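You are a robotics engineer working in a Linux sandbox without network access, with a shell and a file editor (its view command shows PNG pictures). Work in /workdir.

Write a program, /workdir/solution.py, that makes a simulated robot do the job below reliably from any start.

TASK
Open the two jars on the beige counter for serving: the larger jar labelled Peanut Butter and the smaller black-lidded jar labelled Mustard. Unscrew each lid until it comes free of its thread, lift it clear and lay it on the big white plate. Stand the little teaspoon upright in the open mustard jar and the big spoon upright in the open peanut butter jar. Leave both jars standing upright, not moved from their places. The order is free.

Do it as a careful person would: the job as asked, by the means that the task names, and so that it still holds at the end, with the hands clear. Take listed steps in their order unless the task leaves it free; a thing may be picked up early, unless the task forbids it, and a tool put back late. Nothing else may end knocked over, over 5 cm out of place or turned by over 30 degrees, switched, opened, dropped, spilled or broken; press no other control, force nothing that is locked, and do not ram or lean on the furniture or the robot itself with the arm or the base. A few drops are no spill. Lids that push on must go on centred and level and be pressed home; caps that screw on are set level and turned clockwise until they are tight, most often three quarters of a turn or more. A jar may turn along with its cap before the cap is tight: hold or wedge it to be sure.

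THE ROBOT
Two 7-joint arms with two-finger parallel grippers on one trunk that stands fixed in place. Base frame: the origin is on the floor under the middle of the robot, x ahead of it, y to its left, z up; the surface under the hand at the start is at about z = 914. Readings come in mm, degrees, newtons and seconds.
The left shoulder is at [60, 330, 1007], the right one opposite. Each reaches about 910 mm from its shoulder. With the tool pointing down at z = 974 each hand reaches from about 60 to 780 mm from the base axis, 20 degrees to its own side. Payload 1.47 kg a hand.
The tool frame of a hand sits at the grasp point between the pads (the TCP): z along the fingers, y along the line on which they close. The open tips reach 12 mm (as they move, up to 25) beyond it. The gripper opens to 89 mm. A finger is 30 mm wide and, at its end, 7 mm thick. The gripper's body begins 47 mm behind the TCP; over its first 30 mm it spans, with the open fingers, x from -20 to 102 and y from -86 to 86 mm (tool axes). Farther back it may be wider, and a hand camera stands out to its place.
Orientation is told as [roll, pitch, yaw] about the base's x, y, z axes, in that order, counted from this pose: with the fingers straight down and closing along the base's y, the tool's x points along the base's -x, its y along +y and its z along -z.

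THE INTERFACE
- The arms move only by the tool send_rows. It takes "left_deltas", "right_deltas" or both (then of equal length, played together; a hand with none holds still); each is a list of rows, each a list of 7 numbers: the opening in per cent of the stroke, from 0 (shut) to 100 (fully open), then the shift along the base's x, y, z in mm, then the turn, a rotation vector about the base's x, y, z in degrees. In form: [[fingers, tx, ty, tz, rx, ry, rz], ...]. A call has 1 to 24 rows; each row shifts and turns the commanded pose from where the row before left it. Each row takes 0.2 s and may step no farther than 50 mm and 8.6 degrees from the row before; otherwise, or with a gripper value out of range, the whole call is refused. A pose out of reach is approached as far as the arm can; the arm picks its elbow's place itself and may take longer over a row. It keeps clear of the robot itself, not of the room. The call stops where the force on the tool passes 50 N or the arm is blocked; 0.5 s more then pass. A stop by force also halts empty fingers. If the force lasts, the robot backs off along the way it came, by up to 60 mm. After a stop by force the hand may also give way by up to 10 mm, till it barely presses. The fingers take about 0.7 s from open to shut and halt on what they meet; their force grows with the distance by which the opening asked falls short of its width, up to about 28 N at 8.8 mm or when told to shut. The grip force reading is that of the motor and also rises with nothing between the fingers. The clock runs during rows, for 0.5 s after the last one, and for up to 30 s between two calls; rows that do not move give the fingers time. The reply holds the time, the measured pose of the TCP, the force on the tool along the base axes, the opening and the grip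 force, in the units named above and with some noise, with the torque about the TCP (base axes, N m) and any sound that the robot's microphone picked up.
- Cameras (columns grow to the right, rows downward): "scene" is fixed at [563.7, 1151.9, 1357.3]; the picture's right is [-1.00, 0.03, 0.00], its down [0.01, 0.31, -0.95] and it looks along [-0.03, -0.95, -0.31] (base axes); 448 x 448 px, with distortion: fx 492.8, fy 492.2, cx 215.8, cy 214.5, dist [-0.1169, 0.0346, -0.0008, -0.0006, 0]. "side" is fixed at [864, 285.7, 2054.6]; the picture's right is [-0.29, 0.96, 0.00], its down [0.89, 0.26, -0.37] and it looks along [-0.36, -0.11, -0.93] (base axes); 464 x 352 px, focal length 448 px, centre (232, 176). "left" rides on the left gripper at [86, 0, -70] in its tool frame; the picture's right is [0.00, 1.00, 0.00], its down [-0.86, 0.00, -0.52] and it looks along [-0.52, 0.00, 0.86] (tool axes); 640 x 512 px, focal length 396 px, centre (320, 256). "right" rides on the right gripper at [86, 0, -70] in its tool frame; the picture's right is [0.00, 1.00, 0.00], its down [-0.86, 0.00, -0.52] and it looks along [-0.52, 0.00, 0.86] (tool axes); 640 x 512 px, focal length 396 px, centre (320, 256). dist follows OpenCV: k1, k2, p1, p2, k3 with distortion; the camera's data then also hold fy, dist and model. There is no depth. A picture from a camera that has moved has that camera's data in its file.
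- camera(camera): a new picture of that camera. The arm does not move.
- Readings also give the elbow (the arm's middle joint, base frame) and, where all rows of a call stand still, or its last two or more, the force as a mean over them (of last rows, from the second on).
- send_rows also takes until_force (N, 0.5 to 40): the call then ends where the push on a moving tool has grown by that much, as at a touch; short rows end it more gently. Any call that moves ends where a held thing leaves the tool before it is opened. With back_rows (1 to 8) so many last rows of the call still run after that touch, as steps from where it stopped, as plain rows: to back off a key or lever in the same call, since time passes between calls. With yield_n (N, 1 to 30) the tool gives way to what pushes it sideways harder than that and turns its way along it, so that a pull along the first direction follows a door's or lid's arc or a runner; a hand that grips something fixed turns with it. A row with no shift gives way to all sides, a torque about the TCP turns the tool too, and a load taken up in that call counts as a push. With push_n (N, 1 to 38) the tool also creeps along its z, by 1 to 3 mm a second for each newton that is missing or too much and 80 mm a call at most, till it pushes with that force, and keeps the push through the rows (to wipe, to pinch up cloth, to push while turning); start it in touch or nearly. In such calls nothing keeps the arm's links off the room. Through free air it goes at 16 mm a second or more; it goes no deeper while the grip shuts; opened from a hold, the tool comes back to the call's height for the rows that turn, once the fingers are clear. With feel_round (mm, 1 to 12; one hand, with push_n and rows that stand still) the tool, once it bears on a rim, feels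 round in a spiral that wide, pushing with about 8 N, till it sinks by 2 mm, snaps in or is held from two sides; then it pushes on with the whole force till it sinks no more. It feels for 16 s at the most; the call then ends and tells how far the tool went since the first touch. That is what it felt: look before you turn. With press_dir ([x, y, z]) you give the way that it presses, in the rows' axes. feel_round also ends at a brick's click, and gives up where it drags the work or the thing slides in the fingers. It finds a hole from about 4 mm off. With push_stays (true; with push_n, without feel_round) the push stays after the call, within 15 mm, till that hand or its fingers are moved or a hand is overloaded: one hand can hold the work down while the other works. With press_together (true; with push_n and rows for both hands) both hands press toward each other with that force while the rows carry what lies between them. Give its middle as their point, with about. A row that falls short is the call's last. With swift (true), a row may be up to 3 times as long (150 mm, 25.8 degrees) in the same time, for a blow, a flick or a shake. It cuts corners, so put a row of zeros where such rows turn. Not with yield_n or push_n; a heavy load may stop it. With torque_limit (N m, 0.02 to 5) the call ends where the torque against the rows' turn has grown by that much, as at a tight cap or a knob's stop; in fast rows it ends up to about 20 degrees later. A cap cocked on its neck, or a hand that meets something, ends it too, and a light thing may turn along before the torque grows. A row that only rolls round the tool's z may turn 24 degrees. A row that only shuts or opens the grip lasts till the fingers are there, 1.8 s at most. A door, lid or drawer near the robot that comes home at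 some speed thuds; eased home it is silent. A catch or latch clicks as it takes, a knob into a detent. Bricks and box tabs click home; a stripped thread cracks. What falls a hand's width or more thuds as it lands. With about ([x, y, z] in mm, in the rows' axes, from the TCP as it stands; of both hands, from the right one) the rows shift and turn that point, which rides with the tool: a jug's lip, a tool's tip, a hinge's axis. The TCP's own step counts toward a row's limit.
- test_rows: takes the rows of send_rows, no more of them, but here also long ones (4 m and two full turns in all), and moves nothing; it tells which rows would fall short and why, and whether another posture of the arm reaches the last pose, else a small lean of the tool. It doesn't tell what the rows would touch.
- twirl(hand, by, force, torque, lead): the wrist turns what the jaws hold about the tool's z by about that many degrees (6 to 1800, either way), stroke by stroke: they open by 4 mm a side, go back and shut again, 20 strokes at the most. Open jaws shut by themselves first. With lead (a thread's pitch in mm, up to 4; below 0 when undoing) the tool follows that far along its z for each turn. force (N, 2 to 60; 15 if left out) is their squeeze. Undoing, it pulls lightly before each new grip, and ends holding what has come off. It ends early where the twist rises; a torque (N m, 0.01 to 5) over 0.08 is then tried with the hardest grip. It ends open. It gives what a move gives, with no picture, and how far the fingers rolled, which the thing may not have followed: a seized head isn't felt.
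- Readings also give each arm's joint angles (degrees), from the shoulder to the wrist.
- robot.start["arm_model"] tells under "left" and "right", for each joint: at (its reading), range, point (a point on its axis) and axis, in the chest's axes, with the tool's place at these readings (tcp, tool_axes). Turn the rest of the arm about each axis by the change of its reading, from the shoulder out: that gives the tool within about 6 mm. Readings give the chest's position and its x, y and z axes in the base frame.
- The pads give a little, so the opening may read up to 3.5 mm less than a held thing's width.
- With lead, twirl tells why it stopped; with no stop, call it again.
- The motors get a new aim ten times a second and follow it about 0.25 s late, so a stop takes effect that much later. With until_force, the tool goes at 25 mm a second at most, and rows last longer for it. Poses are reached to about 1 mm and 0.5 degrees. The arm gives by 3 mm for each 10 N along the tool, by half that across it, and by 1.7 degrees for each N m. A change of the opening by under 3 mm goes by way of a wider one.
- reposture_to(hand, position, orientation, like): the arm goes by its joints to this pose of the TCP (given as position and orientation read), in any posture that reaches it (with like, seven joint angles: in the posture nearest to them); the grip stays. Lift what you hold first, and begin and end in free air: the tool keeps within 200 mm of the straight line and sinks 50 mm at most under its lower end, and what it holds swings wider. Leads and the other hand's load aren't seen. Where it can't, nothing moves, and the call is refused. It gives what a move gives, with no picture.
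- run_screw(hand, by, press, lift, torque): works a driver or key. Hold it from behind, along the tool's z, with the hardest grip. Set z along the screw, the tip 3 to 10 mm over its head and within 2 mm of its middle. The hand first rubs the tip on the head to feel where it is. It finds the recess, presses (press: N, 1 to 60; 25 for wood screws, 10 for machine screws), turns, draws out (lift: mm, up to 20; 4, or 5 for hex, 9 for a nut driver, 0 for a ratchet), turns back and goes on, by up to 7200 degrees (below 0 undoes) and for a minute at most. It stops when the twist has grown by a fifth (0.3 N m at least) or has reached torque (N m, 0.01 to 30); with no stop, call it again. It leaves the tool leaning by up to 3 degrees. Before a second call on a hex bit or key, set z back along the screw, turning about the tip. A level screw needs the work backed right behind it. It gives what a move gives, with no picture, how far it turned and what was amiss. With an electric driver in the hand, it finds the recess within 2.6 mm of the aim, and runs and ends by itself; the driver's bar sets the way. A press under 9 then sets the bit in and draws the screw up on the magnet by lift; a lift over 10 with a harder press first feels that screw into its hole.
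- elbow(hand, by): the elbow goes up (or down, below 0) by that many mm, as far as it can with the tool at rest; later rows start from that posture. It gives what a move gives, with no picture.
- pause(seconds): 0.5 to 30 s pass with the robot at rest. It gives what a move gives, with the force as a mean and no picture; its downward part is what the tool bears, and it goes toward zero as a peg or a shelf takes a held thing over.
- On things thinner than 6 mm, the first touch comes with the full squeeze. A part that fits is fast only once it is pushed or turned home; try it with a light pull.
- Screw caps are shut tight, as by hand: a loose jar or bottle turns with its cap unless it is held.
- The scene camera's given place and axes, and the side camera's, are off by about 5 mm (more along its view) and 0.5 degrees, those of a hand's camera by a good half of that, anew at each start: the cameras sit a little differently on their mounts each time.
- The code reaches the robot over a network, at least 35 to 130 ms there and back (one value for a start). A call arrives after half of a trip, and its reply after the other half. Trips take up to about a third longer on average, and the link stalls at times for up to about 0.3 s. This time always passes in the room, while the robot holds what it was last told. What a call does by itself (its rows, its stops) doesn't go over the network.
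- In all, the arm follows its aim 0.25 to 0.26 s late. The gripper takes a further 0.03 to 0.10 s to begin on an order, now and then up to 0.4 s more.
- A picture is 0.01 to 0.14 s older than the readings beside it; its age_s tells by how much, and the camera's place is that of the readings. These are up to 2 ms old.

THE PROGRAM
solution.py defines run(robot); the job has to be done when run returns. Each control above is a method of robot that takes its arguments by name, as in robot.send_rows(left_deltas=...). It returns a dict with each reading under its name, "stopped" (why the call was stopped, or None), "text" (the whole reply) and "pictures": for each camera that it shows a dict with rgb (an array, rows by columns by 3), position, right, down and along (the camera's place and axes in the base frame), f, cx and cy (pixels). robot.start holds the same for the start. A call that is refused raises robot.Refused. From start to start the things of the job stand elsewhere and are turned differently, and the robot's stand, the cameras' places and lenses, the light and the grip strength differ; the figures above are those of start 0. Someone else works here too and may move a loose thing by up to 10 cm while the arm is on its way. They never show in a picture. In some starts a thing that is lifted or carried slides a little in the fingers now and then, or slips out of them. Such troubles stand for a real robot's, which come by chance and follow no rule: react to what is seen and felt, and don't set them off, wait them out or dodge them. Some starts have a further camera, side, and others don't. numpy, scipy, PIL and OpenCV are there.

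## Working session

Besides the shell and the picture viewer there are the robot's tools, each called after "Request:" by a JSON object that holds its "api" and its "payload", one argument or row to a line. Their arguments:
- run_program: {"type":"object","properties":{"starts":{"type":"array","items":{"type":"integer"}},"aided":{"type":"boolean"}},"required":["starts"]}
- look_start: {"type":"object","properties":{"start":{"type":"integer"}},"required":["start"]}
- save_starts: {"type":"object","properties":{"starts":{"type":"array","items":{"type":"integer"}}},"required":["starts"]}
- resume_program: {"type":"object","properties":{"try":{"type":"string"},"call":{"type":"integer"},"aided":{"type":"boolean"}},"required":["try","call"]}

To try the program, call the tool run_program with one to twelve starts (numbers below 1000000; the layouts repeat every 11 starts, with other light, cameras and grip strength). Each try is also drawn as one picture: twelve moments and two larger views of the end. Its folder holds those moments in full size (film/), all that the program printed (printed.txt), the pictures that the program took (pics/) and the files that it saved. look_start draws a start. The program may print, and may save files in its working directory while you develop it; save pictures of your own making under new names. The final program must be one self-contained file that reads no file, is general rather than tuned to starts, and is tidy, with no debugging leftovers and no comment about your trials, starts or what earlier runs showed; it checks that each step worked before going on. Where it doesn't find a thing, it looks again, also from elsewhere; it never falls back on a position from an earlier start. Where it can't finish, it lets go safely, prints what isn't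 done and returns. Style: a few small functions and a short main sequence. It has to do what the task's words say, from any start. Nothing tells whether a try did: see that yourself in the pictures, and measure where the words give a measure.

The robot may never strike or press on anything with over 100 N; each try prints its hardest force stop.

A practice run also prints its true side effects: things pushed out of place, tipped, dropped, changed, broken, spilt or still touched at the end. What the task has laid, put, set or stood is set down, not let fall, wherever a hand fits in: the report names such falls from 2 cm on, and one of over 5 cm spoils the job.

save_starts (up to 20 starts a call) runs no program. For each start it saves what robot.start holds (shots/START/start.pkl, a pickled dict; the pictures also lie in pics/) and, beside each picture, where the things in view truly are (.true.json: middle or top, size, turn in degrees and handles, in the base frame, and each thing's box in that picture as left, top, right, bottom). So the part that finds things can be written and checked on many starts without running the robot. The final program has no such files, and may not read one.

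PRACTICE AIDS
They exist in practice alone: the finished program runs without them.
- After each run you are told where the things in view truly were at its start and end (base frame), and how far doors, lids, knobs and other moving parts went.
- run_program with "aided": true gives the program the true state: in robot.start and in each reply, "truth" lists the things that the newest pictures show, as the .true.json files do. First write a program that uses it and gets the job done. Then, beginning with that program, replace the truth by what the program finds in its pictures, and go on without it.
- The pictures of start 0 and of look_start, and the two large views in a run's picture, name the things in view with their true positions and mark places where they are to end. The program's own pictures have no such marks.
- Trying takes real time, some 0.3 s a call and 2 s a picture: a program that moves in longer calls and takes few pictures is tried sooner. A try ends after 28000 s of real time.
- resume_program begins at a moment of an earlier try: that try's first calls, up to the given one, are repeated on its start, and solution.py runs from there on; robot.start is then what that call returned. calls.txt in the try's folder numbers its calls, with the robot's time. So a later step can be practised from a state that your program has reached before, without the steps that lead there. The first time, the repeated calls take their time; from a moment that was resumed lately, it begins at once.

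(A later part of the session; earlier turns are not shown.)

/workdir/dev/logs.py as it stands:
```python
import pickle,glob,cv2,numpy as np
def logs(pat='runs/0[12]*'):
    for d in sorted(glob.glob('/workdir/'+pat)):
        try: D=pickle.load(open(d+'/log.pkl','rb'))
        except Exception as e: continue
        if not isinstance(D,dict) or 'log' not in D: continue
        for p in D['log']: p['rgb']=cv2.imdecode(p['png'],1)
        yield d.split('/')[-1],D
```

Request:
{"api": "run_program", "payload": {
  "starts": [5,9,0,1],
  "aided": true
}}

```text
start 5: the program ran to its end; ended at 763 s after 490 calls; force stops 0; side effects: none; picture: runs/038_start5/film.png
truly, at the start (base frame, mm): peanut butter jar middle [531.0, 279.0, 969.0], turned 26.0 degrees; dinner plate middle [629.0, 58.0, 926.0], turned 178.0 degrees; mustard jar middle [455.0, -295.0, 957.0], turned -136.0 degrees; teaspoon middle [618.0, -211.0, 921.0], turned 37.0 degrees; spoon middle [772.0, 266.0, 923.0], turned -168.0 degrees; lid middle [455.0, -295.0, 997.0], turned -136.0 degrees; lid middle [531.0, 279.0, 1017.0], turned 26.0 degrees
truly, at the end (base frame, mm): peanut butter jar middle [531.0, 279.0, 969.0], turned 26.0 degrees; dinner plate middle [629.0, 58.0, 926.0], turned 178.0 degrees; mustard jar middle [455.0, -295.0, 957.0], turned -136.0 degrees; teaspoon middle [455.0, -324.0, 981.0], turned -91.0 degrees; spoon middle [539.0, 306.0, 1011.0], turned -104.0 degrees
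ld teaspoon !! Trouble('the right hand did not get through: stopped in row 3 (right hand): the held thing left the tool; the commanded pose is now the measured one')
Trouble: the right hand did not get through: stopped in row 3 (right hand): the held thing left the tool; the commanded pose is now the measured one
[434] pick_up <right [582.0, -134.0, 0.0, 45.0] merit -3.3> hold teaspoon ->  cpu 0.4 
[438] stand_spoon  mustard jar right !! Trouble('the right arm was stopped: stopped (right hand): the held thing left the tool; the commanded pose is now the measured one')
Trouble: the right arm was stopped: stopped (right hand): the held thing left the tool; the commanded pose is now the measured one
[489] pick_up <right [541.0, -246.0, 0.0, 58.0] merit -7.8><right [570.0, -240.0, 0.0, 103.0] merit -4.6> hold teaspoon ->  cpu 0.3 
[500] put_down right [570.0, -240.0, 0.0, 103.0] ->  cpu 0.1 z 1033.5 gap 88.8
   STOP right stopped in row 7 (right hand): the held thing left the tool; the commanded pose is now the measured one [ 576.9 -275.1 1026.6]
[519] pick_up  <right [570.0, -240.0, 0.0, 101.0] merit -1.1> hold teaspoon !! Trouble('the right hand did not get through: stopped in row 7 (right hand): the held thing left the tool; the commanded pose is now the measured one')
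Trouble: the right hand did not get through: stopped in row 7 (right hand): the held thing left the tool; the commanded pose is now the measured one
   STOP right stopped in row 7 (right hand): the held thing left the tool; the commanded pose is now the measured one [ 555.4 -281.3 1028.5]
[566] pick_up  <right [551.0, -247.0, 0.0, 99.0] merit -11.0> hold teaspoon !! Trouble('the right hand did not get through: stopped in row 7 (right hand): the held thing left the tool; the commanded pose is now the measured one')
Trouble: the right hand did not get through: stopped in row 7 (right hand): the held thing left the tool; the commanded pose is now the measured one
[619] pick_up <right [552.0, -256.0, 0.0, 99.0] merit -10.4> hold teaspoon ->  cpu 0.2 
[643] stand_spoon mustard jar right ->  cpu 1.1 z 1055.9 gap 88.9
[665] pick_up <left [772.0, 266.0, 0.0, -168.0] merit -12.6><left [690.0, 360.0, 0.0, -123.0] merit -9.0> hold big spoon ->  cpu 0.2 
[677] put_down left [690.0, 360.0, 0.0, -123.0] ->  cpu 0.1 z 1033.4 gap 88.6
[696] pick_up <left [690.0, 361.0, 0.0, -124.0] merit -2.3> hold big spoon ->  cpu 0.3 
[727] stand_spoon peanut butter jar left ->  cpu 1.7 z 1078.7 gap 88.7
The job is done.

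start 9: the program ran to its end; ended at 370 s after 224 calls; force stops 0; side effects: none; picture: runs/038_start9/film.png
truly, at the start (base frame, mm): peanut butter jar middle [377.0, 4.0, 969.0], turned 139.0 degrees; dinner plate middle [822.0, 30.0, 926.0], turned -90.0 degrees; mustard jar middle [585.0, -318.0, 957.0], turned 150.0 degrees; teaspoon middle [685.0, -426.0, 921.0], turned 16.0 degrees; spoon middle [522.0, 292.0, 923.0], turned -129.0 degrees; lid middle [377.0, 4.0, 1017.0], turned 139.0 degrees; lid middle [585.0, -318.0, 997.0], turned 150.0 degrees
truly, at the end (base frame, mm): peanut butter jar middle [376.0, 4.0, 969.0], turned 143.0 degrees; dinner plate middle [822.0, 30.0, 926.0], turned -90.0 degrees; mustard jar middle [586.0, -319.0, 957.0], turned 150.0 degrees; teaspoon middle [589.0, -332.0, 985.0], turned 105.0 degrees; spoon middle [361.0, -19.0, 1011.0], turned 61.0 degrees
[27] plan_unscrewing mustard jar -> <right [90, 45] merit -37.1><left [270, 24] merit -16.3> cpu 4.5 
[132] put_down right [853.0, -2.0, 6.0, 30.0] ->  cpu 0.1 z 1038.8 gap 88.8
[132] plan_unscrewing peanut butter jar -> <left [345, 120] merit -26.7><right [340, 10] merit -13.2> cpu 7.7 
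[244] put_down left [791.0, 41.0, 6.0, 150.0] ->  cpu 0.1 z 1035.1 gap 87.5
[265] pick_up <right [685.0, -426.0, 0.0, 16.0] merit -2.4> hold teaspoon ->  cpu 0.3 
[289] stand_spoon mustard jar right ->  cpu 1.4 z 1055.0 gap 88.9
[309] pick_up <left [522.0, 292.0, 0.0, -129.0] merit -1.9> hold big spoon ->  cpu 0.2 
   swing off left [ 43.   2.  13.  97.   7.  78. -65.] [-26.  -0.  27.   0.  -1.  -0.   1.]
[339] stand_spoon peanut butter jar left ->  cpu 1.4 z 1078.7 gap 88.3
The job is done.

start 0: the program ran to its end; ended at 380 s after 222 calls; force stops 0; side effects: none; picture: runs/038_start0/film.png
truly, at the start (base frame, mm): peanut butter jar middle [521.0, 149.0, 969.0], turned -130.0 degrees; dinner plate middle [736.0, 91.0, 926.0], turned 0.0 degrees; mustard jar middle [407.0, -148.0, 957.0], turned 129.0 degrees; teaspoon middle [487.0, -46.0, 921.0], turned 21.0 degrees; spoon middle [629.0, 481.0, 923.0], turned 67.0 degrees; lid middle [407.0, -148.0, 997.0], turned 129.0 degrees; lid middle [521.0, 149.0, 1017.0], turned -130.0 degrees
truly, at the end (base frame, mm): peanut butter jar middle [520.0, 149.0, 969.0], turned -130.0 degrees; dinner plate middle [736.0, 91.0, 926.0], turned 0.0 degrees; mustard jar middle [407.0, -148.0, 957.0], turned 129.0 degrees; teaspoon middle [420.0, -152.0, 985.0], turned 163.0 degrees; spoon middle [513.0, 121.0, 1011.0], turned 74.0 degrees
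   REFUSED left
[29] plan_unscrewing mustard jar -> <left [330, 60] merit -28.4><right [150, 16] merit -17.3> cpu 7.1 
[133] put_down left [763.0, 126.0, 6.0, 15.0] ->  cpu 0.1 z 1038.8 gap 88.7
[133] plan_unscrewing peanut butter jar -> <left [0, 105] merit -20.1><right [0, 10] merit -11.8> cpu 6.6 
[248] put_down left [704.0, 84.0, 6.0, 210.0] ->  cpu 0.1 z 1032.5 gap 87.6
[273] pick_up <left [487.0, -46.0, 0.0, 21.0] merit -6.0> hold teaspoon ->  cpu 0.4 
[299] stand_spoon mustard jar left ->  cpu 1.1 z 1056.2 gap 88.8
[321] pick_up <left [629.0, 481.0, 0.0, 67.0] merit -2.5> hold big spoon ->  cpu 0.2 
[348] stand_spoon peanut butter jar left ->  cpu 1.4 z 1077.9 gap 88.9
The job is done.

start 1: the program ran to its end; ended at 636 s after 421 calls; force stops 0; side effects: none; picture: runs/038_start1/film.png
truly, at the start (base frame, mm): peanut butter jar middle [651.0, 298.0, 969.0], turned 156.0 degrees; dinner plate middle [689.0, 30.0, 926.0], turned -110.0 degrees; mustard jar middle [423.0, -221.0, 957.0], turned 7.0 degrees; teaspoon middle [565.0, -275.0, 921.0], turned 46.0 degrees; spoon middle [801.0, 497.0, 923.0], turned -90.0 degrees; lid middle [423.0, -221.0, 997.0], turned 6.0 degrees
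truly, at the end (base frame, mm): peanut butter jar middle [651.0, 297.0, 969.0], turned 157.0 degrees; dinner plate middle [689.0, 30.0, 926.0], turned -109.0 degrees; mustard jar middle [423.0, -221.0, 957.0], turned 6.0 degrees; teaspoon middle [423.0, -229.0, 981.0], turned 113.0 degrees; spoon middle [660.0, 324.0, 1011.0], turned -100.0 degrees
   REFUSED left
[28] plan_unscrewing mustard jar -> <left [285, 60] merit -27.5><right [110, 16] merit -16.9> cpu 7.3 
[130] put_down left [686.0, -14.0, 6.0, 345.0] ->  cpu 0.1 z 1038.9 gap 88.5
[130] plan_unscrewing peanut butter jar -> <left [75, 105] merit -29.8><right [70, 16] merit -14.3> cpu 5.6 
[234] put_down left [685.0, 63.0, 6.0, 105.0] ->  cpu 0.1 z 1032.5 gap 87.5
[261] pick_up <right [565.0, -275.0, 0.0, 46.0] merit -2.7> hold teaspoon ->  cpu 0.4 
[286] stand_spoon mustard jar right ->  cpu 1.4 z 1055.3 gap 88.0
[308] pick_up  <left [801.0, 497.0, 0.0, -90.0] merit -17.1><left [630.0, 480.0, 0.0, -90.0] merit -8.6> hold big spoon !! Trouble('the left hand has no proper hold of the big spoon')
Trouble: the left hand has no proper hold of the big spoon
[358] pick_up  <left [860.0, 435.0, 0.0, -89.0] merit -28.8><left [630.0, 480.0, 0.0, -134.0] merit -13.8> hold big spoon !! Trouble('the left hand met something on its way')
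Trouble: the left hand met something on its way
[405] pick_up  <left [860.0, 435.0, 0.0, -89.0] merit -27.6><left [630.0, 480.0, 0.0, -134.0] merit -14.1> hold big spoon !! Trouble('the left hand met something on its way')
Trouble: the left hand met something on its way
[450] pick_up  <left [860.0, 435.0, 0.0, -89.0] merit -27.9><left [630.0, 480.0, 0.0, -134.0] merit -14.1> hold big spoon !! Trouble('the left hand met something on its way')
Trouble: the left hand met something on its way
[498] pick_up  <left [860.0, 435.0, 0.0, -89.0] merit -27.4><left [630.0, 480.0, 0.0, -134.0] merit -13.9> hold big spoon !! Trouble('the left hand met something on its way')
Trouble: the left hand met something on its way
[546] pick_up <left [860.0, 435.0, 0.0, -89.0] merit -27.4><left [630.0, 480.0, 0.0, -134.0] merit -14.0> hold big spoon ->  cpu 0.2 
[559] put_down left [630.0, 480.0, 0.0, -134.0] ->  cpu 0.1 z 1033.6 gap 88.7
[576] pick_up <left [630.0, 480.0, 0.0, -137.0] merit -1.3> hold big spoon ->  cpu 0.2 
[602] stand_spoon peanut butter jar left ->  cpu 0.8 z 1079.6 gap 89.0
The job is done.
```

```bash
cd /workdir; head -12 runs/038_start5/printed.txt | cut -c1-200; python - <<'E'
import sys; sys.path.insert(0,'/workdir/dev')
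from logs import *
for n,D in logs('runs/038_start1'):
    for i,p in enumerate(D['log']):
        if p['by'][0]=='pick_up': print(i,p['readings']['time'],p['readings']['left_position'],p['readings']['left_orientation'],[(t['centre'],t['yaw'],t['tilt']) for t in p['truth'] if t['name']=='spoon'])
E
awk '$2>345 && $2<362' runs/038_start1/calls.txt
```

```text
   REFUSED right
[29] plan_unscrewing mustard jar -> <left [285, 60] merit -27.4><right [110, 16] merit -17.1> cpu 8.4 
[132] put_down left [652.0, 20.0, 6.0, 0.0] ->  cpu 0.1 z 1038.7 gap 88.6
[132] plan_unscrewing peanut butter jar -> <left [15, 105] merit -19.5><right [20, 10] merit -12.9> cpu 8.3 
[248] put_down left [625.0, 91.0, 6.0, 90.0] ->  cpu 0.1 z 1032.0 gap 86.3
[273] pick_up  <right [618.0, -211.0, 0.0, 37.0] merit -14.2> hold teaspoon !! Trouble('the right hand has no proper hold of the teaspoon')
Trouble: the right hand has no proper hold of the teaspoon
   STOP right stopped in row 7 (right hand): the held thing left the tool; the commanded pose is now the measured one [ 573.5 -158.  1007.1]
[330] pick_up  <right [598.0, -133.0, 0.0, 46.0] merit -3.3> hold teaspoon !! Trouble('the right hand did not get through: stopped in row 7 (right hand): the held thing left the tool; the commanded po
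Trouble: the right hand did not get through: stopped in row 7 (right hand): the held thing left the tool; the commanded pose is now the measured one
   STOP right stopped in row 3 (right hand): the held thing left the tool; the commanded pose is now the measured one [ 568.2 -167.6  955.4]
[377] pick_up  <right [599.0, -152.0, 0.0, 26.0] merit -7.0> hold teaspoon !! Trouble('the right hand did not get through: stopped in row 3 (right hand): the held thing left the tool; the commanded po
15 250.7 [327.4, 516.2, 1397.7] [-20.3, 22.5, 170.9] [([801.0, 497.0, 923.0], -90.0, 0)]
18 296.1 [792.4, 491.0, 1034.4] [20.9, 14.1, -84.7] [([801.0, 497.0, 923.0], -90.0, 0)]
26 347.4 [847.6, 428.6, 1033.0] [31.0, 13.1, -81.4] [([860.0, 435.0, 923.0], -89.0, 17)]
34 393.4 [848.1, 428.9, 1033.6] [30.7, 12.7, -81.4] [([860.0, 435.0, 923.0], -89.0, 17)]
42 439.5 [848.4, 428.6, 1033.7] [31.0, 13.1, -81.4] [([860.0, 435.0, 923.0], -89.0, 17)]
50 485.9 [847.6, 429.2, 1034.1] [31.0, 13.0, -81.5] [([860.0, 435.0, 923.0], -89.0, 17)]
58 535.9 [847.6, 428.2, 1034.2] [30.7, 12.8, -81.6] [([860.0, 435.0, 923.0], -89.0, 17)]
61 566.2 [655.6, 503.4, 1028.9] [-0.1, -0.1, -137.0] [([630.0, 480.0, 923.0], -137.0, 17)]
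208 346.4 s reposture_to
209 347.4 s pause
210 347.5 s camera
211 348.8 s send_rows
212 350.2 s send_rows
213 351.3 s pause
214 353.6 s send_rows
215 354.6 s send_rows
216 356.6 s send_rows
217 357.8 s send_rows
218 358.8 s pause
219 359.6 s send_rows
220 360.7 s pause
221 361.5 s send_rows
```

```bash
cd /workdir; ls; ls src dev; wc -l src/*.py; cat src/a_head.py src/b_arm.py
```

```text
__pycache__
dev
pics
runs
shots
solution.py
src
src_v1
start0
dev:
a.png
aided.py
b.png
body.py
build.sh
e1.py
e2.py
e3.py
e4.py
exp.py
fake.py
kin.py
lay.py
lib0.py
load.py
logs.py
m0.png
m1.png
m2.png
m3.png
mont.py
ov.py
ov2.py
ov3.py
ov4.py
plantest.py
showlog.py
spoonviews.pkl
st0.py
t1.py
t2.py
trace.py

src:
a_head.py
b_arm.py
c_plan.py
e_scene.py
f_skills.py
g_main.py
  130 src/a_head.py
  210 src/b_arm.py
  228 src/c_plan.py
  109 src/e_scene.py
  350 src/f_skills.py
   59 src/g_main.py
 1086 total
"""Open the two jars, lay their lids on the plate and stand a spoon in each jar.

One hand holds a jar from the side while the other unscrews its lid from above. Things are
found with the hand cameras, and every motion is planned on a ball model of the arms.
Lengths are in mm and angles in degrees; a pose is a 4 x 4 matrix in the base frame.
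"""
import itertools
import math
import warnings
from collections import Counter
from contextlib import suppress
from dataclasses import dataclass, replace
from typing import NamedTuple

import cv2
import numpy as np
from scipy.optimize import least_squares
from scipy.sparse.csgraph import dijkstra
from scipy.spatial.distance import cdist
from scipy.spatial.transform import Rotation

COUNTER = 914.0
OPEN = 89.0
WELL_RADIUS, WELL_FLOOR, JAR_FLOOR = 79, 6, 4


@dataclass(frozen=True)
class Round:
    name: str
    radius: float
    height: float

    def balls(self):
        return np.array([(0, 0, self.height / 2, self.radius)])


@dataclass(frozen=True)
class Spoon:
    """A spoon with the width of its handle and the opening at which that is held."""
    name: str
    length: float
    width: float
    opening: float

    def balls(self):
        return np.array([(-82, 0, 2, 12), (-50, 0, 4, 12), (-17, 0, 8, 12), (17, 0, 12, 12),
                         (52, 0, 8, 16), (78, 0, 8, 16)]) * self.length / 189


@dataclass(frozen=True)
class Jar(Round):
    lid: Round
    lid_seat: float
    spoon: Spoon


MUSTARD = Jar("mustard jar", 30, 86, Round("black lid", 25.5, 13), 76,
              Spoon("teaspoon", 140, 8.6, 6.4))
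PEANUT = Jar("peanut butter jar", 39, 110, Round("orange lid", 36.8, 20), 93,
             Spoon("big spoon", 189, 11, 0))
JARS = (MUSTARD, PEANUT)
PLATE, SHAKER = Round("plate", 134, 25), Round("shaker", 24, 90)


class Place(NamedTuple):
    """Where the underside of a thing is, above the counter; a spoon heads toward its bowl."""
    x: float
    y: float
    height: float = 0.0
    heading: float = 0.0

    @property
    def frame(self):
        return shift(self.x, self.y, COUNTER + self.height) @ turn("z", self.heading)

    def distance(self, other):
        return math.dist(self[:2], other[:2])

    def moved(self, way, azimuth, spin=0):
        x, y, _ = way * direction(azimuth)
        return Place(self.x + x, self.y + y, self.height, self.heading + spin)


class Trouble(Exception):
    """A step did not work out."""


# ---------------------------------------------------------------- geometry

def direction(azimuth):
    return np.array([math.cos(math.radians(azimuth)), math.sin(math.radians(azimuth)), 0.0])


def shift(x=0.0, y=0.0, z=0.0):
    pose = np.eye(4)
    pose[:3, 3] = x, y, z
    return pose


def turn(axis, angle):
    pose = np.eye(4)
    pose[:3, :3] = Rotation.from_euler(axis, angle, degrees=True).as_matrix()
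    return pose


def aim(azimuth, pitch):
    """Tool turned so that the fingers point to azimuth, pitch below level, camera on top."""
    return turn("zyz", (180, pitch + 90, azimuth))


def apply(pose, points):
    return points @ np.swapaxes(pose[..., :3, :3], -1, -2) + pose[..., None, :3, 3]


def move_balls(pose, balls):
    return np.column_stack([apply(pose, balls[:, :3]), balls[:, 3]])


def step_between(start, end):
    """Shift and rotation vector, in base axes, that lead from one pose to another."""
    spin = end[..., :3, :3] @ np.swapaxes(start[..., :3, :3], -1, -2)
    return np.concatenate([end[..., :3, 3] - start[..., :3, 3],
                           Rotation.from_matrix(spin).as_rotvec(degrees=True)], -1)


def tip_reach(gap):
    """How far the finger tips stand beyond the TCP at an opening."""
    return math.sqrt(55 ** 2 - (gap / 2 - 9) ** 2) - 30


# ---------------------------------------------------------------- the arms

# Capsules (link, end, end, radius) of the right arm stretched upward, from its shoulder.
CAPSULES = [
    (0, (0, 0, -120), (0, 0, 0), 56), (0, (0, 0, 0), (0, 80, 0), 52),
    (1, (0, 85, 0), (0, 75, 90), 46), (1, (0, 75, 90), (0, 0, 160), 48),
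    (2, (0, 0, 190), (0, 0, 250), 48), (2, (52, 10, 293), (52, -65, 293), 48),
    (3, (52, -70, 293), (-25, -60, 360), 44), (3, (-25, -40, 365), (-25, 0, 400), 46),
    (4, (-25, 0, 420), (-25, 0, 495), 44), (4, (-25, -20, 500), (-25, -65, 570), 32),
    (4, (-25, -65, 600), (-25, -65, 640), 34), (5, (-25, -50, 635), (-25, 20, 635), 42),
    (5, (-50, 0, 645), (-101, 0, 630), 42), (5, (-101, 0, 660), (-101, 0, 690), 42)]
# Balls (x, y, z, radius) of the hand in the tool frame: body, box at its back, camera.
HAND = [(4, y, -68, 24) for y in (-28, 0, 28)] + [
    (2, -22, -95, 33), (2, 22, -95, 33), (0, -12, -128, 39), (0, 12, -128, 39),
    (0, -10, -162, 42), (0, 10, -162, 42), (92, 0, -78, 22), (60, 0, -104, 14)] + [
    (-42, y, z, 17) for y in (-9, 9) for z in (-85, -104)]
FINGER_BALLS = 8
FOLDED = 130
TOOL_DOWN = np.diag([-1.0, 1.0, -1.0])


def hand_balls(gap):
    """The hand's balls at an opening; those of the fingers come last."""
    tip, half = tip_reach(gap), gap / 2
    links = [(0, side * (half + y), tip - z, 13)
             for side in (-1, 1) for y, z in ((13, 42), (24, 58), (31, 74))]
    fingers = [(x, side * (half + 6), tip - z, 9)
               for side in (-1, 1) for x in (-7, 7) for z in (8, 25)]
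    return np.array(HAND + links + fingers, float)


class Kinematics:
    """Joint model of one arm, for many postures at a time."""

    def __init__(self, start, side):
        model, chest = start["arm_model"][side], np.array(start["chest position"])
        self.zero, self.limits = np.array(model["at"]), np.array(model["range"])
        self.points, self.axes = np.array(model["point"]) + chest, np.array(model["axis"])
        self.axes /= np.linalg.norm(self.axes, axis=1, keepdims=True)
        self.tool = shift(*(chest + model["tcp"]))
        self.tool[:3, :3] = Rotation.from_matrix(np.transpose(model["tool_axes"])).as_matrix()
        self.shoulder = self.points[0]
        self.mirror = 1 if side == "right" else -1
        balls = [(link, *point, radius) for link, a, b, radius in CAPSULES
                 for point in np.linspace(a, b, 2 + int(math.dist(a, b) / 45))]
        balls = np.array(balls)
        self.ball_links, self.ball_radii = balls[:, 0].astype(int), balls[:, 4]
        upright = balls[:, None, 1:4] * (1, self.mirror, 1) + self.shoulder
        self.ball_centres = apply(np.linalg.inv(self.links(np.zeros((1, 7)))[0, self.ball_links]),
                                  upright)

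    def links(self, joints):
        """Displacement of each link, (N, 7, 4, 4), for postures (N, 7)."""
        cross = np.cross(np.eye(3), self.axes[:, None])
        angle = np.radians(joints - self.zero)[..., None, None]
        frames = np.tile(np.eye(4), (len(joints), 7, 1, 1))
        frames[..., :3, :3] += np.sin(angle) * cross + (1 - np.cos(angle)) * (cross @ cross)
        frames[..., :3, 3] = self.points - (frames[..., :3, :3] @ self.points[..., None])[..., 0]
        for link in range(1, 7):
            frames[:, link] = frames[:, link - 1] @ frames[:, link]
        return frames

    def poses(self, joints):
        return self.links(joints)[:, 6] @ self.tool

    def solve(self, joints, targets, rounds):
        """Go from these postures to the target poses by least joint motion, as the arm does."""
        weights = np.repeat([1 / 1000, math.pi / 180], 3)
        for _ in range(rounds):
            frames = self.links(joints)
            tool = frames[:, 6] @ self.tool
            axes = (frames[..., :3, :3] @ self.axes[..., None])[..., 0]
            levers = tool[:, None, :3, 3] - apply(frames, self.points[:, None])[:, :, 0]
            jacobian = np.concatenate([np.cross(axes, levers) / 1000, axes], 2)
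            normal = np.swapaxes(jacobian, 1, 2) @ jacobian + 1e-4 * np.eye(6)
            miss = step_between(tool, targets) * weights
            change = np.degrees(jacobian @ np.linalg.solve(normal, miss[..., None]))[..., 0]
            change /= np.maximum(1, np.abs(change).max(1, keepdims=True) / 25)
            joints = np.clip(joints + change, *self.limits.T)
        miss = np.abs(step_between(self.poses(joints), targets)).max(1)
        return joints, miss < 0.5

    def seeds(self, targets, rng):
        """Random elbow-up postures that face the targets."""
        joints = rng.uniform((-25, 0, -45, 50, -150, -30, -150), (25, 55, 45, 130, 150, 150, 150),
                             (len(targets), 7))
        way = targets[:, :2, 3] - self.shoulder[:2]
        joints[:, 0] += self.mirror * np.degrees(np.arctan2(way[:, 1], way[:, 0]))
        return joints

    def balls(self, joints, gap, load=()):
        """Centres (N, M, 3) and radii (M) of the balls of the links, a load and the hand."""
        frames = self.links(joints)
        riding = np.vstack([np.reshape(load, (-1, 4)), hand_balls(gap)])
        centres = np.concatenate([apply(frames[:, self.ball_links], self.ball_centres)[:, :, 0],
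                                  apply(frames[:, 6] @ self.tool, riding[:, :3])], 1)
        return centres, np.concatenate([self.ball_radii, riding[:, 3]])

    def strain(self, joints):
        """Cost of postures that lie near a joint limit, at full stretch, folded or twisted."""
        spare = np.minimum(joints - self.limits[:, 0], self.limits[:, 1] - joints).min(-1)
        return (np.maximum(0, 14 - spare) ** 2 / 3 + np.maximum(0, 48 - joints[..., 3]) ** 2 / 14
                + np.maximum(0, joints[..., 3] - FOLDED + 5) / 2
                + np.maximum(0, 25 - np.abs(joints[..., 5])) / 2
                + np.maximum(0, np.abs(joints[..., 2]) - 25) / 8
                + np.maximum(0, np.abs(joints[..., 4]) - 110) / 12)


class Hold(NamedTuple):
    """A thing in a hand: the tool's pose in its frame, its width there and the opening to ask."""
    thing: object
    grip: np.ndarray
    width: float
    opening: float = 0.0


class Arm:
    """One arm of the robot: its readings, its commanded pose and its simple motions."""

    def __init__(self, robot, side, readings):
        self.robot, self.side, self.readings = robot, side, readings
        self.model = Kinematics(robot.start, side)
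        self.commanded, self.opening = self.pose, OPEN
        self.hold = self.other = None

    def reading(self, name):
        return np.array(self.readings[f"{self.side}_{name}"], float)

    @property
    def pose(self):
        pose = shift(*self.reading("position"))
        pose[:3, :3] = turn("xyz", self.reading("orientation"))[:3, :3] @ TOOL_DOWN
        return pose

    @property
    def joints(self):
        return self.reading("joint angles")

    @property
    def gap(self):
        return float(self.reading("finger_gap"))

    @property
    def load(self):
        """Balls around the held thing, in the tool frame."""
        if self.hold is None:
            return ()
        return move_balls(np.linalg.inv(self.hold.grip), self.hold.thing.balls())

    def feels(self, hold):
        """Whether the fingers press on something as wide as the thing of a hold."""
        return abs(self.gap - hold.width) < 4 and self.reading("finger_force") > 2.5

    def send(self, rows, **options):
        """Play rows; return why they were stopped, or None."""
        self.readings.update(self.robot.send_rows(**{f"{self.side}_deltas": rows}, **options))
        if self.readings["stopped"]:
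            self.commanded = self.pose
        return self.readings["stopped"]

    def follow(self, poses, speed=100, spin=35, **options):
        """Pass through the poses on straight lines, at speed mm and spin degrees a second."""
        rows = []
        for pose in poses:
            step = step_between(self.commanded, pose)
            seconds = max(np.linalg.norm(step[:3]) / speed, np.linalg.norm(step[3:]) / spin)
            count = max(1, math.ceil(seconds / 0.2))
            rows += [[100 * self.opening / OPEN, *(step / count).tolist()]] * count
            self.commanded = pose
        for first in range(0, len(rows), 24):
            stopped = self.send(rows[first:first + 24], **options)
            if stopped:
                return stopped
        return None

    def glide(self, *poses, **options):
        """Like follow, where nothing ought to be in the way."""
        stopped = self.follow(poses, **options)
        if stopped or np.linalg.norm(self.pose[:3, 3] - poses[-1][:3, 3]) > 8:
            raise Trouble(f"the {self.side} hand did not get through: {stopped}")

    def settle(self, pose):
        """Take out what the tool is still off a pose that it was sent to."""
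        self.rest()
        miss = pose[:3, 3] - self.pose[:3, 3]
        if np.linalg.norm(miss) > 0.8:
            self.follow([shift(*miss) @ self.commanded])

    def rest(self):
        """Stand still for a moment; return the mean force on the tool."""
        self.readings.update(self.robot.pause(seconds=0.5))
        return self.reading("mean force")

    def grip(self, opening):
        self.opening = min(opening, OPEN)
        self.send([[100 * self.opening / OPEN, 0, 0, 0, 0, 0, 0]])

    def swing(self, joints):
        """Go by the joints to a posture."""
        pose = self.model.poses(joints[None])[0]
        with warnings.catch_warnings(action="ignore"):
            angles = Rotation.from_matrix(pose[:3, :3] @ TOOL_DOWN).as_euler("xyz", degrees=True)
        self.readings.update(self.robot.reposture_to(
            hand=self.side, position=pose[:3, 3].tolist(), orientation=angles.tolist(),
            like=joints.tolist()))
        self.commanded = self.pose if self.readings["stopped"] else pose
        if self.readings["stopped"]:
            raise Trouble(f"the {self.side} arm was stopped: {self.readings['stopped']}")
```

```bash
cd /workdir; cat src/c_plan.py src/e_scene.py
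```

```text
# ---------------------------------------------------------------- planning

TRUNK = (-100.0, 0.0, 45.0, 2000.0)
PARKED = np.array([-35.0, -25.0, 0.0, 75.0, 0.0, 100.0, -40.0])
ENOUGH_ROOM = 25.0
WRIST, WRIST_REACH = 247, 715
JOINT_WEIGHTS = (4, 4, 3, 3, 1, 1, 0.3)
CARRY_HEIGHT = 152
LOW_SPACE = ((480, -520, COUNTER), (900, 520, COUNTER + CARRY_HEIGHT))
HIGH_SPACE = ((420, -600, COUNTER), (900, 600, COUNTER + 260))
ALL_SPACE = ((-2000, -2000, 0), (2000, 2000, 2000))
RNG = np.random.default_rng(0)


@dataclass
class Plan:
    """A series of tool poses with the postures in which an arm goes through them."""
    arm: Arm
    choice: object
    poses: np.ndarray
    joints: np.ndarray
    merit: float
    partner: "Plan" = None


def merit(room, enough=ENOUGH_ROOM):
    return np.minimum(room - enough, 0) - 3 * np.maximum(0, 10 - room)


def distance_between(first, second):
    """Least distance of each of N ball sets from each of K others; fingers may near fingers."""
    (centres, radii), (others, other_radii) = first, second
    result = np.empty((len(centres), len(others)))
    for index, other in enumerate(others):
        gaps = cdist(centres.reshape(-1, 3), other).reshape(len(centres), len(radii), -1)
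        gaps -= radii[:, None] + other_radii
        gaps[:, -FINGER_BALLS:, -FINGER_BALLS:] = np.inf
        result[:, index] = gaps.min((1, 2))
    return result


def room_around(arm, joints, posts, gap, travelling=False):
    """Clearance of postures from the counter, the arm itself and posts (x, y, radius, top)."""
    centres, radii = arm.model.balls(joints, gap, arm.load if travelling else ())
    links = np.pad(arm.model.ball_links, (0, len(radii) - len(arm.model.ball_links)),
                   constant_values=6)
    posts = np.vstack([posts, TRUNK])
    moving, sizes = centres[:, links > 0], radii[links > 0]
    aside = cdist(moving[..., :2].reshape(-1, 2), posts[:, :2]).reshape(len(joints), -1, len(posts))
    aside, above = aside - posts[:, 2], moving[..., 2:] - COUNTER - posts[:, 3]
    outside = np.hypot(np.maximum(aside, 0), np.maximum(above, 0))
    room = (outside.min(2) - sizes).min(1)
    floor = moving[..., 2] - COUNTER - sizes
    room = np.minimum(room, floor[:, :None if travelling else -FINGER_BALLS].min(1) + 4)
    far, near = links >= 5, links <= 1
    own = np.linalg.norm(centres[:, far, None] - centres[:, None, near], axis=3)
    return np.minimum(room, (own - radii[far, None] - radii[near]).min((1, 2)) - 15)


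def room_to_other(arm, joints, gap, parked=False):
    """Clearance of postures from the other arm as it stands, or as it would if parked."""
    posture = PARKED if parked else arm.other.joints
    other = arm.other.model.balls(posture[None], arm.other.gap, arm.other.load)
    return distance_between(arm.model.balls(joints, gap, arm.load), other)[:, 0]


def plans_for(arm, scripts, posts, gap, tries=6):
    """All ways, best first, in which an arm can go through one of the scripts.

    A script is (choice, cost, poses); the arm travels to the first of its poses.
    """
    if not scripts:
        return []
    choices, costs, poses = zip(*scripts)
    poses = np.array(poses)
    wrists = (poses @ (0, 0, -WRIST, 1))[..., :3] - arm.model.shoulder
    which = np.repeat(np.flatnonzero(np.linalg.norm(wrists, axis=2).max(1) < WRIST_REACH), tries)
    joints = arm.model.seeds(poses[which, -1], RNG)[:, None]
    room = np.full(len(which), np.inf)
    for index in reversed(range(poses.shape[1])):
        if not len(which):
            return []
        last = index == poses.shape[1] - 1
        found, good = arm.model.solve(joints[:, 0], poses[which, index], 22 if last else 6)
        good &= arm.model.strain(found) < 30
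        if good.any():
            room[good] = np.min([room[good], room_around(arm, found[good], posts, gap),
                                 room_to_other(arm, found[good], gap, parked=True) - 12], 0)
        good &= room > 3
        joints = found[:, None] if last else np.concatenate([found[:, None], joints], 1)
        which, joints, room = which[good], joints[good], room[good]
    cost = arm.model.strain(joints).max(1) + np.abs(joints[:, 0] - arm.joints).max(1) / 80
    cost += np.abs(np.diff(joints[..., :5], axis=1)).max((1, 2), initial=0) / 15
    merits = merit(room) - cost - np.array(costs)[which]
    return [Plan(arm, choices[which[k]], poses[which[k]], joints[k], merits[k])
            for k in np.argsort(-merits)]


def best_of(plans, count, each=1):
    """The best few plans, with only so many for each choice."""
    kept, seen = [], Counter()
    for plan in sorted(plans, key=lambda plan: -plan.merit):
        seen[plan.choice] += 1
        if seen[plan.choice] <= each:
            kept.append(plan)
    return kept[:count]


def best(plans, purpose):
    if not plans:
        raise Trouble(f"there is no way to {purpose}")
    return max(plans, key=lambda plan: plan.merit)


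def paired(plans, partners, enough, cost=lambda plan, partner: 0):
    """Good plans, each with a partner's plan at whose end the other arm stays meanwhile."""
    def balls(plan):
        return plan.arm.model.balls(plan.joints, OPEN, plan.arm.load)

    pairs, top = [], -np.inf
    theirs = [balls(partner) for partner in partners]
    for plan in plans:
        own = balls(plan)
        for partner, (centres, radii) in zip(partners, theirs):
            hope = plan.merit + partner.merit - cost(plan, partner)
            if hope <= top or (room := distance_between(own, (centres[-1:], radii)).min()) < 5:
                continue
            room = min(room, distance_between((own[0][[0, -1]], own[1]), (centres, radii)).min())
            if room > enough / 3:
                pairs.append(replace(plan, partner=partner, merit=hope + merit(room, enough)))
                top = max(top, pairs[-1].merit)
    return pairs


def carried(arm, poses):
    """Where the middle of the arm's load, or else its TCP, is at these tool poses."""
    middle = arm.load[:, :3].mean(0, keepdims=True) if arm.hold else np.zeros((1, 3))
    return apply(poses, middle)[:, 0]


def way_points(arm, ends, box):
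    """Postures to choose a path from: some near its ends, and some in between."""
    near = np.repeat(ends, 40, axis=0)
    poses = arm.model.poses(near)
    poses[:, :3, 3] += (RNG.normal((0, 0, 70), 55, (len(near), 3))
                        - RNG.uniform(0, 120, (len(near), 1)) * poses[:, :3, 2])
    near = arm.model.solve(near, poses, 5)[0]
    lifted = arm.model.solve(ends, shift(z=70) @ arm.model.poses(ends), 5)[0]
    between = RNG.dirichlet((1, 1, 0.2 if arm.hold else 0.7), 200) @ np.vstack([lifted, PARKED])
    between += RNG.normal(0, (20, 15, 15, 15, 25, 25, 25), between.shape)
    joints = np.vstack([lifted, near, between, PARKED])
    poses = arm.model.poses(joints)
    poses[:, :3, 3] += np.clip(carried(arm, poses), box[0] + 15, box[1] - 15) - carried(arm, poses)
    joints = np.clip(arm.model.solve(joints, poses, 5)[0], *(arm.model.limits + (6, -6)).T)
    return joints[joints[:, 3] < FOLDED]


def find_path(arm, goal, posts, space):
    """Postures that lead clear of everything to the goal, by a lazily checked road map.

    The load stays in the box that is spanned by the corners of space and the ends of the path.
    """
    def room(joints):
        return np.minimum(room_around(arm, joints, posts, arm.gap, travelling=True),
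                          room_to_other(arm, joints, arm.gap) - 5)

    def is_clear(joints):
        needed = (spare + cdist(joints, ends, w=JOINT_WEIGHTS) / 10).min(1)
        places = carried(arm, arm.model.poses(joints))
        inside = ((places > box[0]) & (places < box[1])).all(1)
        return inside & (room(joints) >= np.minimum(needed, ENOUGH_ROOM))

    ends = np.array([arm.joints, goal])
    corners = np.vstack([space, carried(arm, arm.model.poses(ends))])
    box = corners.min(0) - 8, corners.max(0) + 8
    spare = room(ends) - 3
    nodes = way_points(arm, ends, box)
    nodes = np.vstack([ends, nodes[is_clear(nodes)]])
    lengths = cdist(nodes, nodes, w=JOINT_WEIGHTS)
    lengths += 15 + lengths ** 2 / 2000
    checked = set()
    for _ in range(500):
        distance, before = dijkstra(lengths, indices=0, return_predecessors=True)
        if not np.isfinite(distance[1]):
            break
        route = [1]
        while route[0] != 0:
            route.insert(0, before[route[0]])
        for a, b in set(itertools.pairwise(route)) - checked:
            if not is_clear(np.linspace(nodes[a], nodes[b], int(lengths[a, b] / 4))).all():
                lengths[a, b] = lengths[b, a] = 0
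                break
            checked.add((a, b))
        else:
            return nodes[route]
    return None


def swing_through(arm, start, end):
    """Go along a straight line of the joints, in pieces that the robot takes as they are."""
    way = np.linspace(start, end, 9)
    poses = arm.model.poses(way)
    places = poses[:, :3, 3]
    strays = np.linalg.norm(places - np.linspace(places[0], places[-1], 9), axis=1).max()
    if strays < 120 and places[:, 2].min() > places[[0, -1], 2].min() - 25 and end[3] < FOLDED:
        with suppress(arm.robot.Refused):
            arm.swing(end)
            return
    if np.abs(end - start).max() > 20:
        swing_through(arm, start, way[4])
        swing_through(arm, way[4], end)
    else:
        arm.glide(*poses[4::4], speed=150)


def travel(arm, goal, posts):
    """Bring an arm to a posture, a load low over the counter; return whether there was a way."""
    if np.abs(goal - arm.joints).max() < 1:
        return True
    for space in (LOW_SPACE, LOW_SPACE, HIGH_SPACE) if arm.hold else (ALL_SPACE, ALL_SPACE):
        path = find_path(arm, goal, posts, space)
        if path is not None:
            for start, end in itertools.pairwise(path):
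                swing_through(arm, start, end)
            return True
    return False


# ---------------------------------------------------------------- the scene

CAMERA = shift(86, 0, -70) @ turn("y", -31.2)
FIRST_LOOK = ((730, 420), (730, -420), (450, 420), (450, -420), (450, 0), (730, 0))
SECOND_LOOK = ((800, 210), (800, -210), (760, 620), (760, -620),
               (520, 620), (520, -620), (520, 210), (520, -210))


class Scene:
    """The arms and what is known of the things on the counter."""

    def __init__(self, robot):
        readings = dict(robot.start)
        self.arms = left, right = Arm(robot, "left", readings), Arm(robot, "right", readings)
        left.other, right.other = right, left
        self.places = {}
        self.laid, self.standing = set(), set()
        self.in_doubt = True

    def place(self, thing):
        if thing not in self.places:
            raise Trouble(f"the {thing.name} is not to be seen")
        return self.places[thing]

    def hand_with(self, thing):
        return next((arm for arm in self.arms if arm.hold and arm.hold.thing == thing), None)

    def is_shut(self, jar):
        return jar.lid in self.places and self.places[jar.lid].height == jar.lid_seat

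    def on_plate(self, lid):
        return (lid in self.laid and lid in self.places and PLATE in self.places
                and self.places[lid].distance(self.places[PLATE]) + lid.radius < WELL_RADIUS + 15)

    def posts(self, *but):
        """Upright cylinders (x, y, radius, top) around all things but the named ones."""
        posts = []
        for thing, place in self.places.items():
            if thing in but:
                continue
            if isinstance(thing, Spoon):
                posts += [(x, y, radius, place.height + 16)
                          for x, y, _, radius in move_balls(place.frame, thing.balls())]
            elif thing in JARS and not (thing.spoon in self.places or self.hand_with(thing.spoon)):
                posts.append((*place[:2], thing.spoon.length / 3, thing.spoon.length + 8))
            else:
                posts.append((*place[:2], thing.radius, place.height + thing.height))
        return np.reshape(posts, (-1, 4))

    def room_for(self, thing, place, *but):
        """How far a thing would be from its nearest neighbour if it were put at a place."""
        balls, posts = move_balls(place.frame, thing.balls()), self.posts(thing, *but)
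        return (cdist(balls[:, :2], posts[:, :2]) - posts[:, 2] - balls[:, 3:]).min(initial=np.inf)

    def park(self, arm):
        if not travel(arm, PARKED, self.posts()):
            travel(arm.other, PARKED, self.posts())
            if not travel(arm, PARKED, self.posts()):
                raise Trouble(f"the {arm.side} arm cannot get out of the way")

    def go_to(self, plan, make_room=True):
        """Bring an arm to the start of its plan, after the other has got out of the way."""
        arm = plan.arm
        in_the_way = make_room and room_to_other(arm, plan.joints, OPEN).min() < 60
        if in_the_way or not travel(arm, plan.joints[0], self.posts()):
            if make_room:
                self.park(arm.other)
            if not travel(arm, plan.joints[0], self.posts()):
                raise Trouble(f"there is no free way for the {arm.side} arm")

    def look_down(self, x, y, distance):
        """Take a picture of a spot from above, with the near hand unless that one is full."""
        views = {(azimuth, slant): shift(x, y, COUNTER) @ aim(azimuth, 90 - slant) @ shift(z=-distance)
                 for azimuth in range(-60, 61, 20) for slant in (0, 12, 24, 36)}
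        plans = []
        for arm in self.arms:
            cost = abs(y - arm.model.shoulder[1]) / 100 + 15 * bool(arm.hold)
            scripts = [(view, cost + abs(view[0]) / 10 + view[1] / 3, [pose @ np.linalg.inv(CAMERA)])
                       for view, pose in views.items()]
            plans += plans_for(arm, scripts, self.posts(), OPEN)
        plan = best(plans, "look at the counter")
        self.go_to(plan)
        return take_picture(plan.arm)

    def survey(self):
        """Look over the counter and find everything anew; for what is missing, look again."""
        loose = [thing for jar in JARS for thing in (jar.lid, jar.spoon) if not self.hand_with(thing)]
        pictures = []
        for spots in (FIRST_LOOK, SECOND_LOOK):
            pictures += [self.look_down(*spot, 480) for spot in spots]
            found = find_all(pictures, loose)
            self.places = {thing: place for thing, place in self.places.items() if thing not in loose}
            self.places.update(found)
            self.standing = {jar.spoon for jar in JARS if jar in self.places
                             and jar.spoon in loose and jar.spoon not in found
                             and (jar.spoon in self.standing or any(
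                                 is_standing(picture, jar, self.places[jar]) for picture in pictures))}
            if {*loose, *JARS, PLATE} <= {*self.places, *self.standing}:
                return

    def confirm(self, picture, thing):
        """Measure a thing's place once more; it has to be about where it was taken to be."""
        place = find_near(picture, thing, self.place(thing))
        if place is None:
            raise Trouble(f"the {thing.name} is not where it was taken to be")
        self.places[thing] = place
        return place
```

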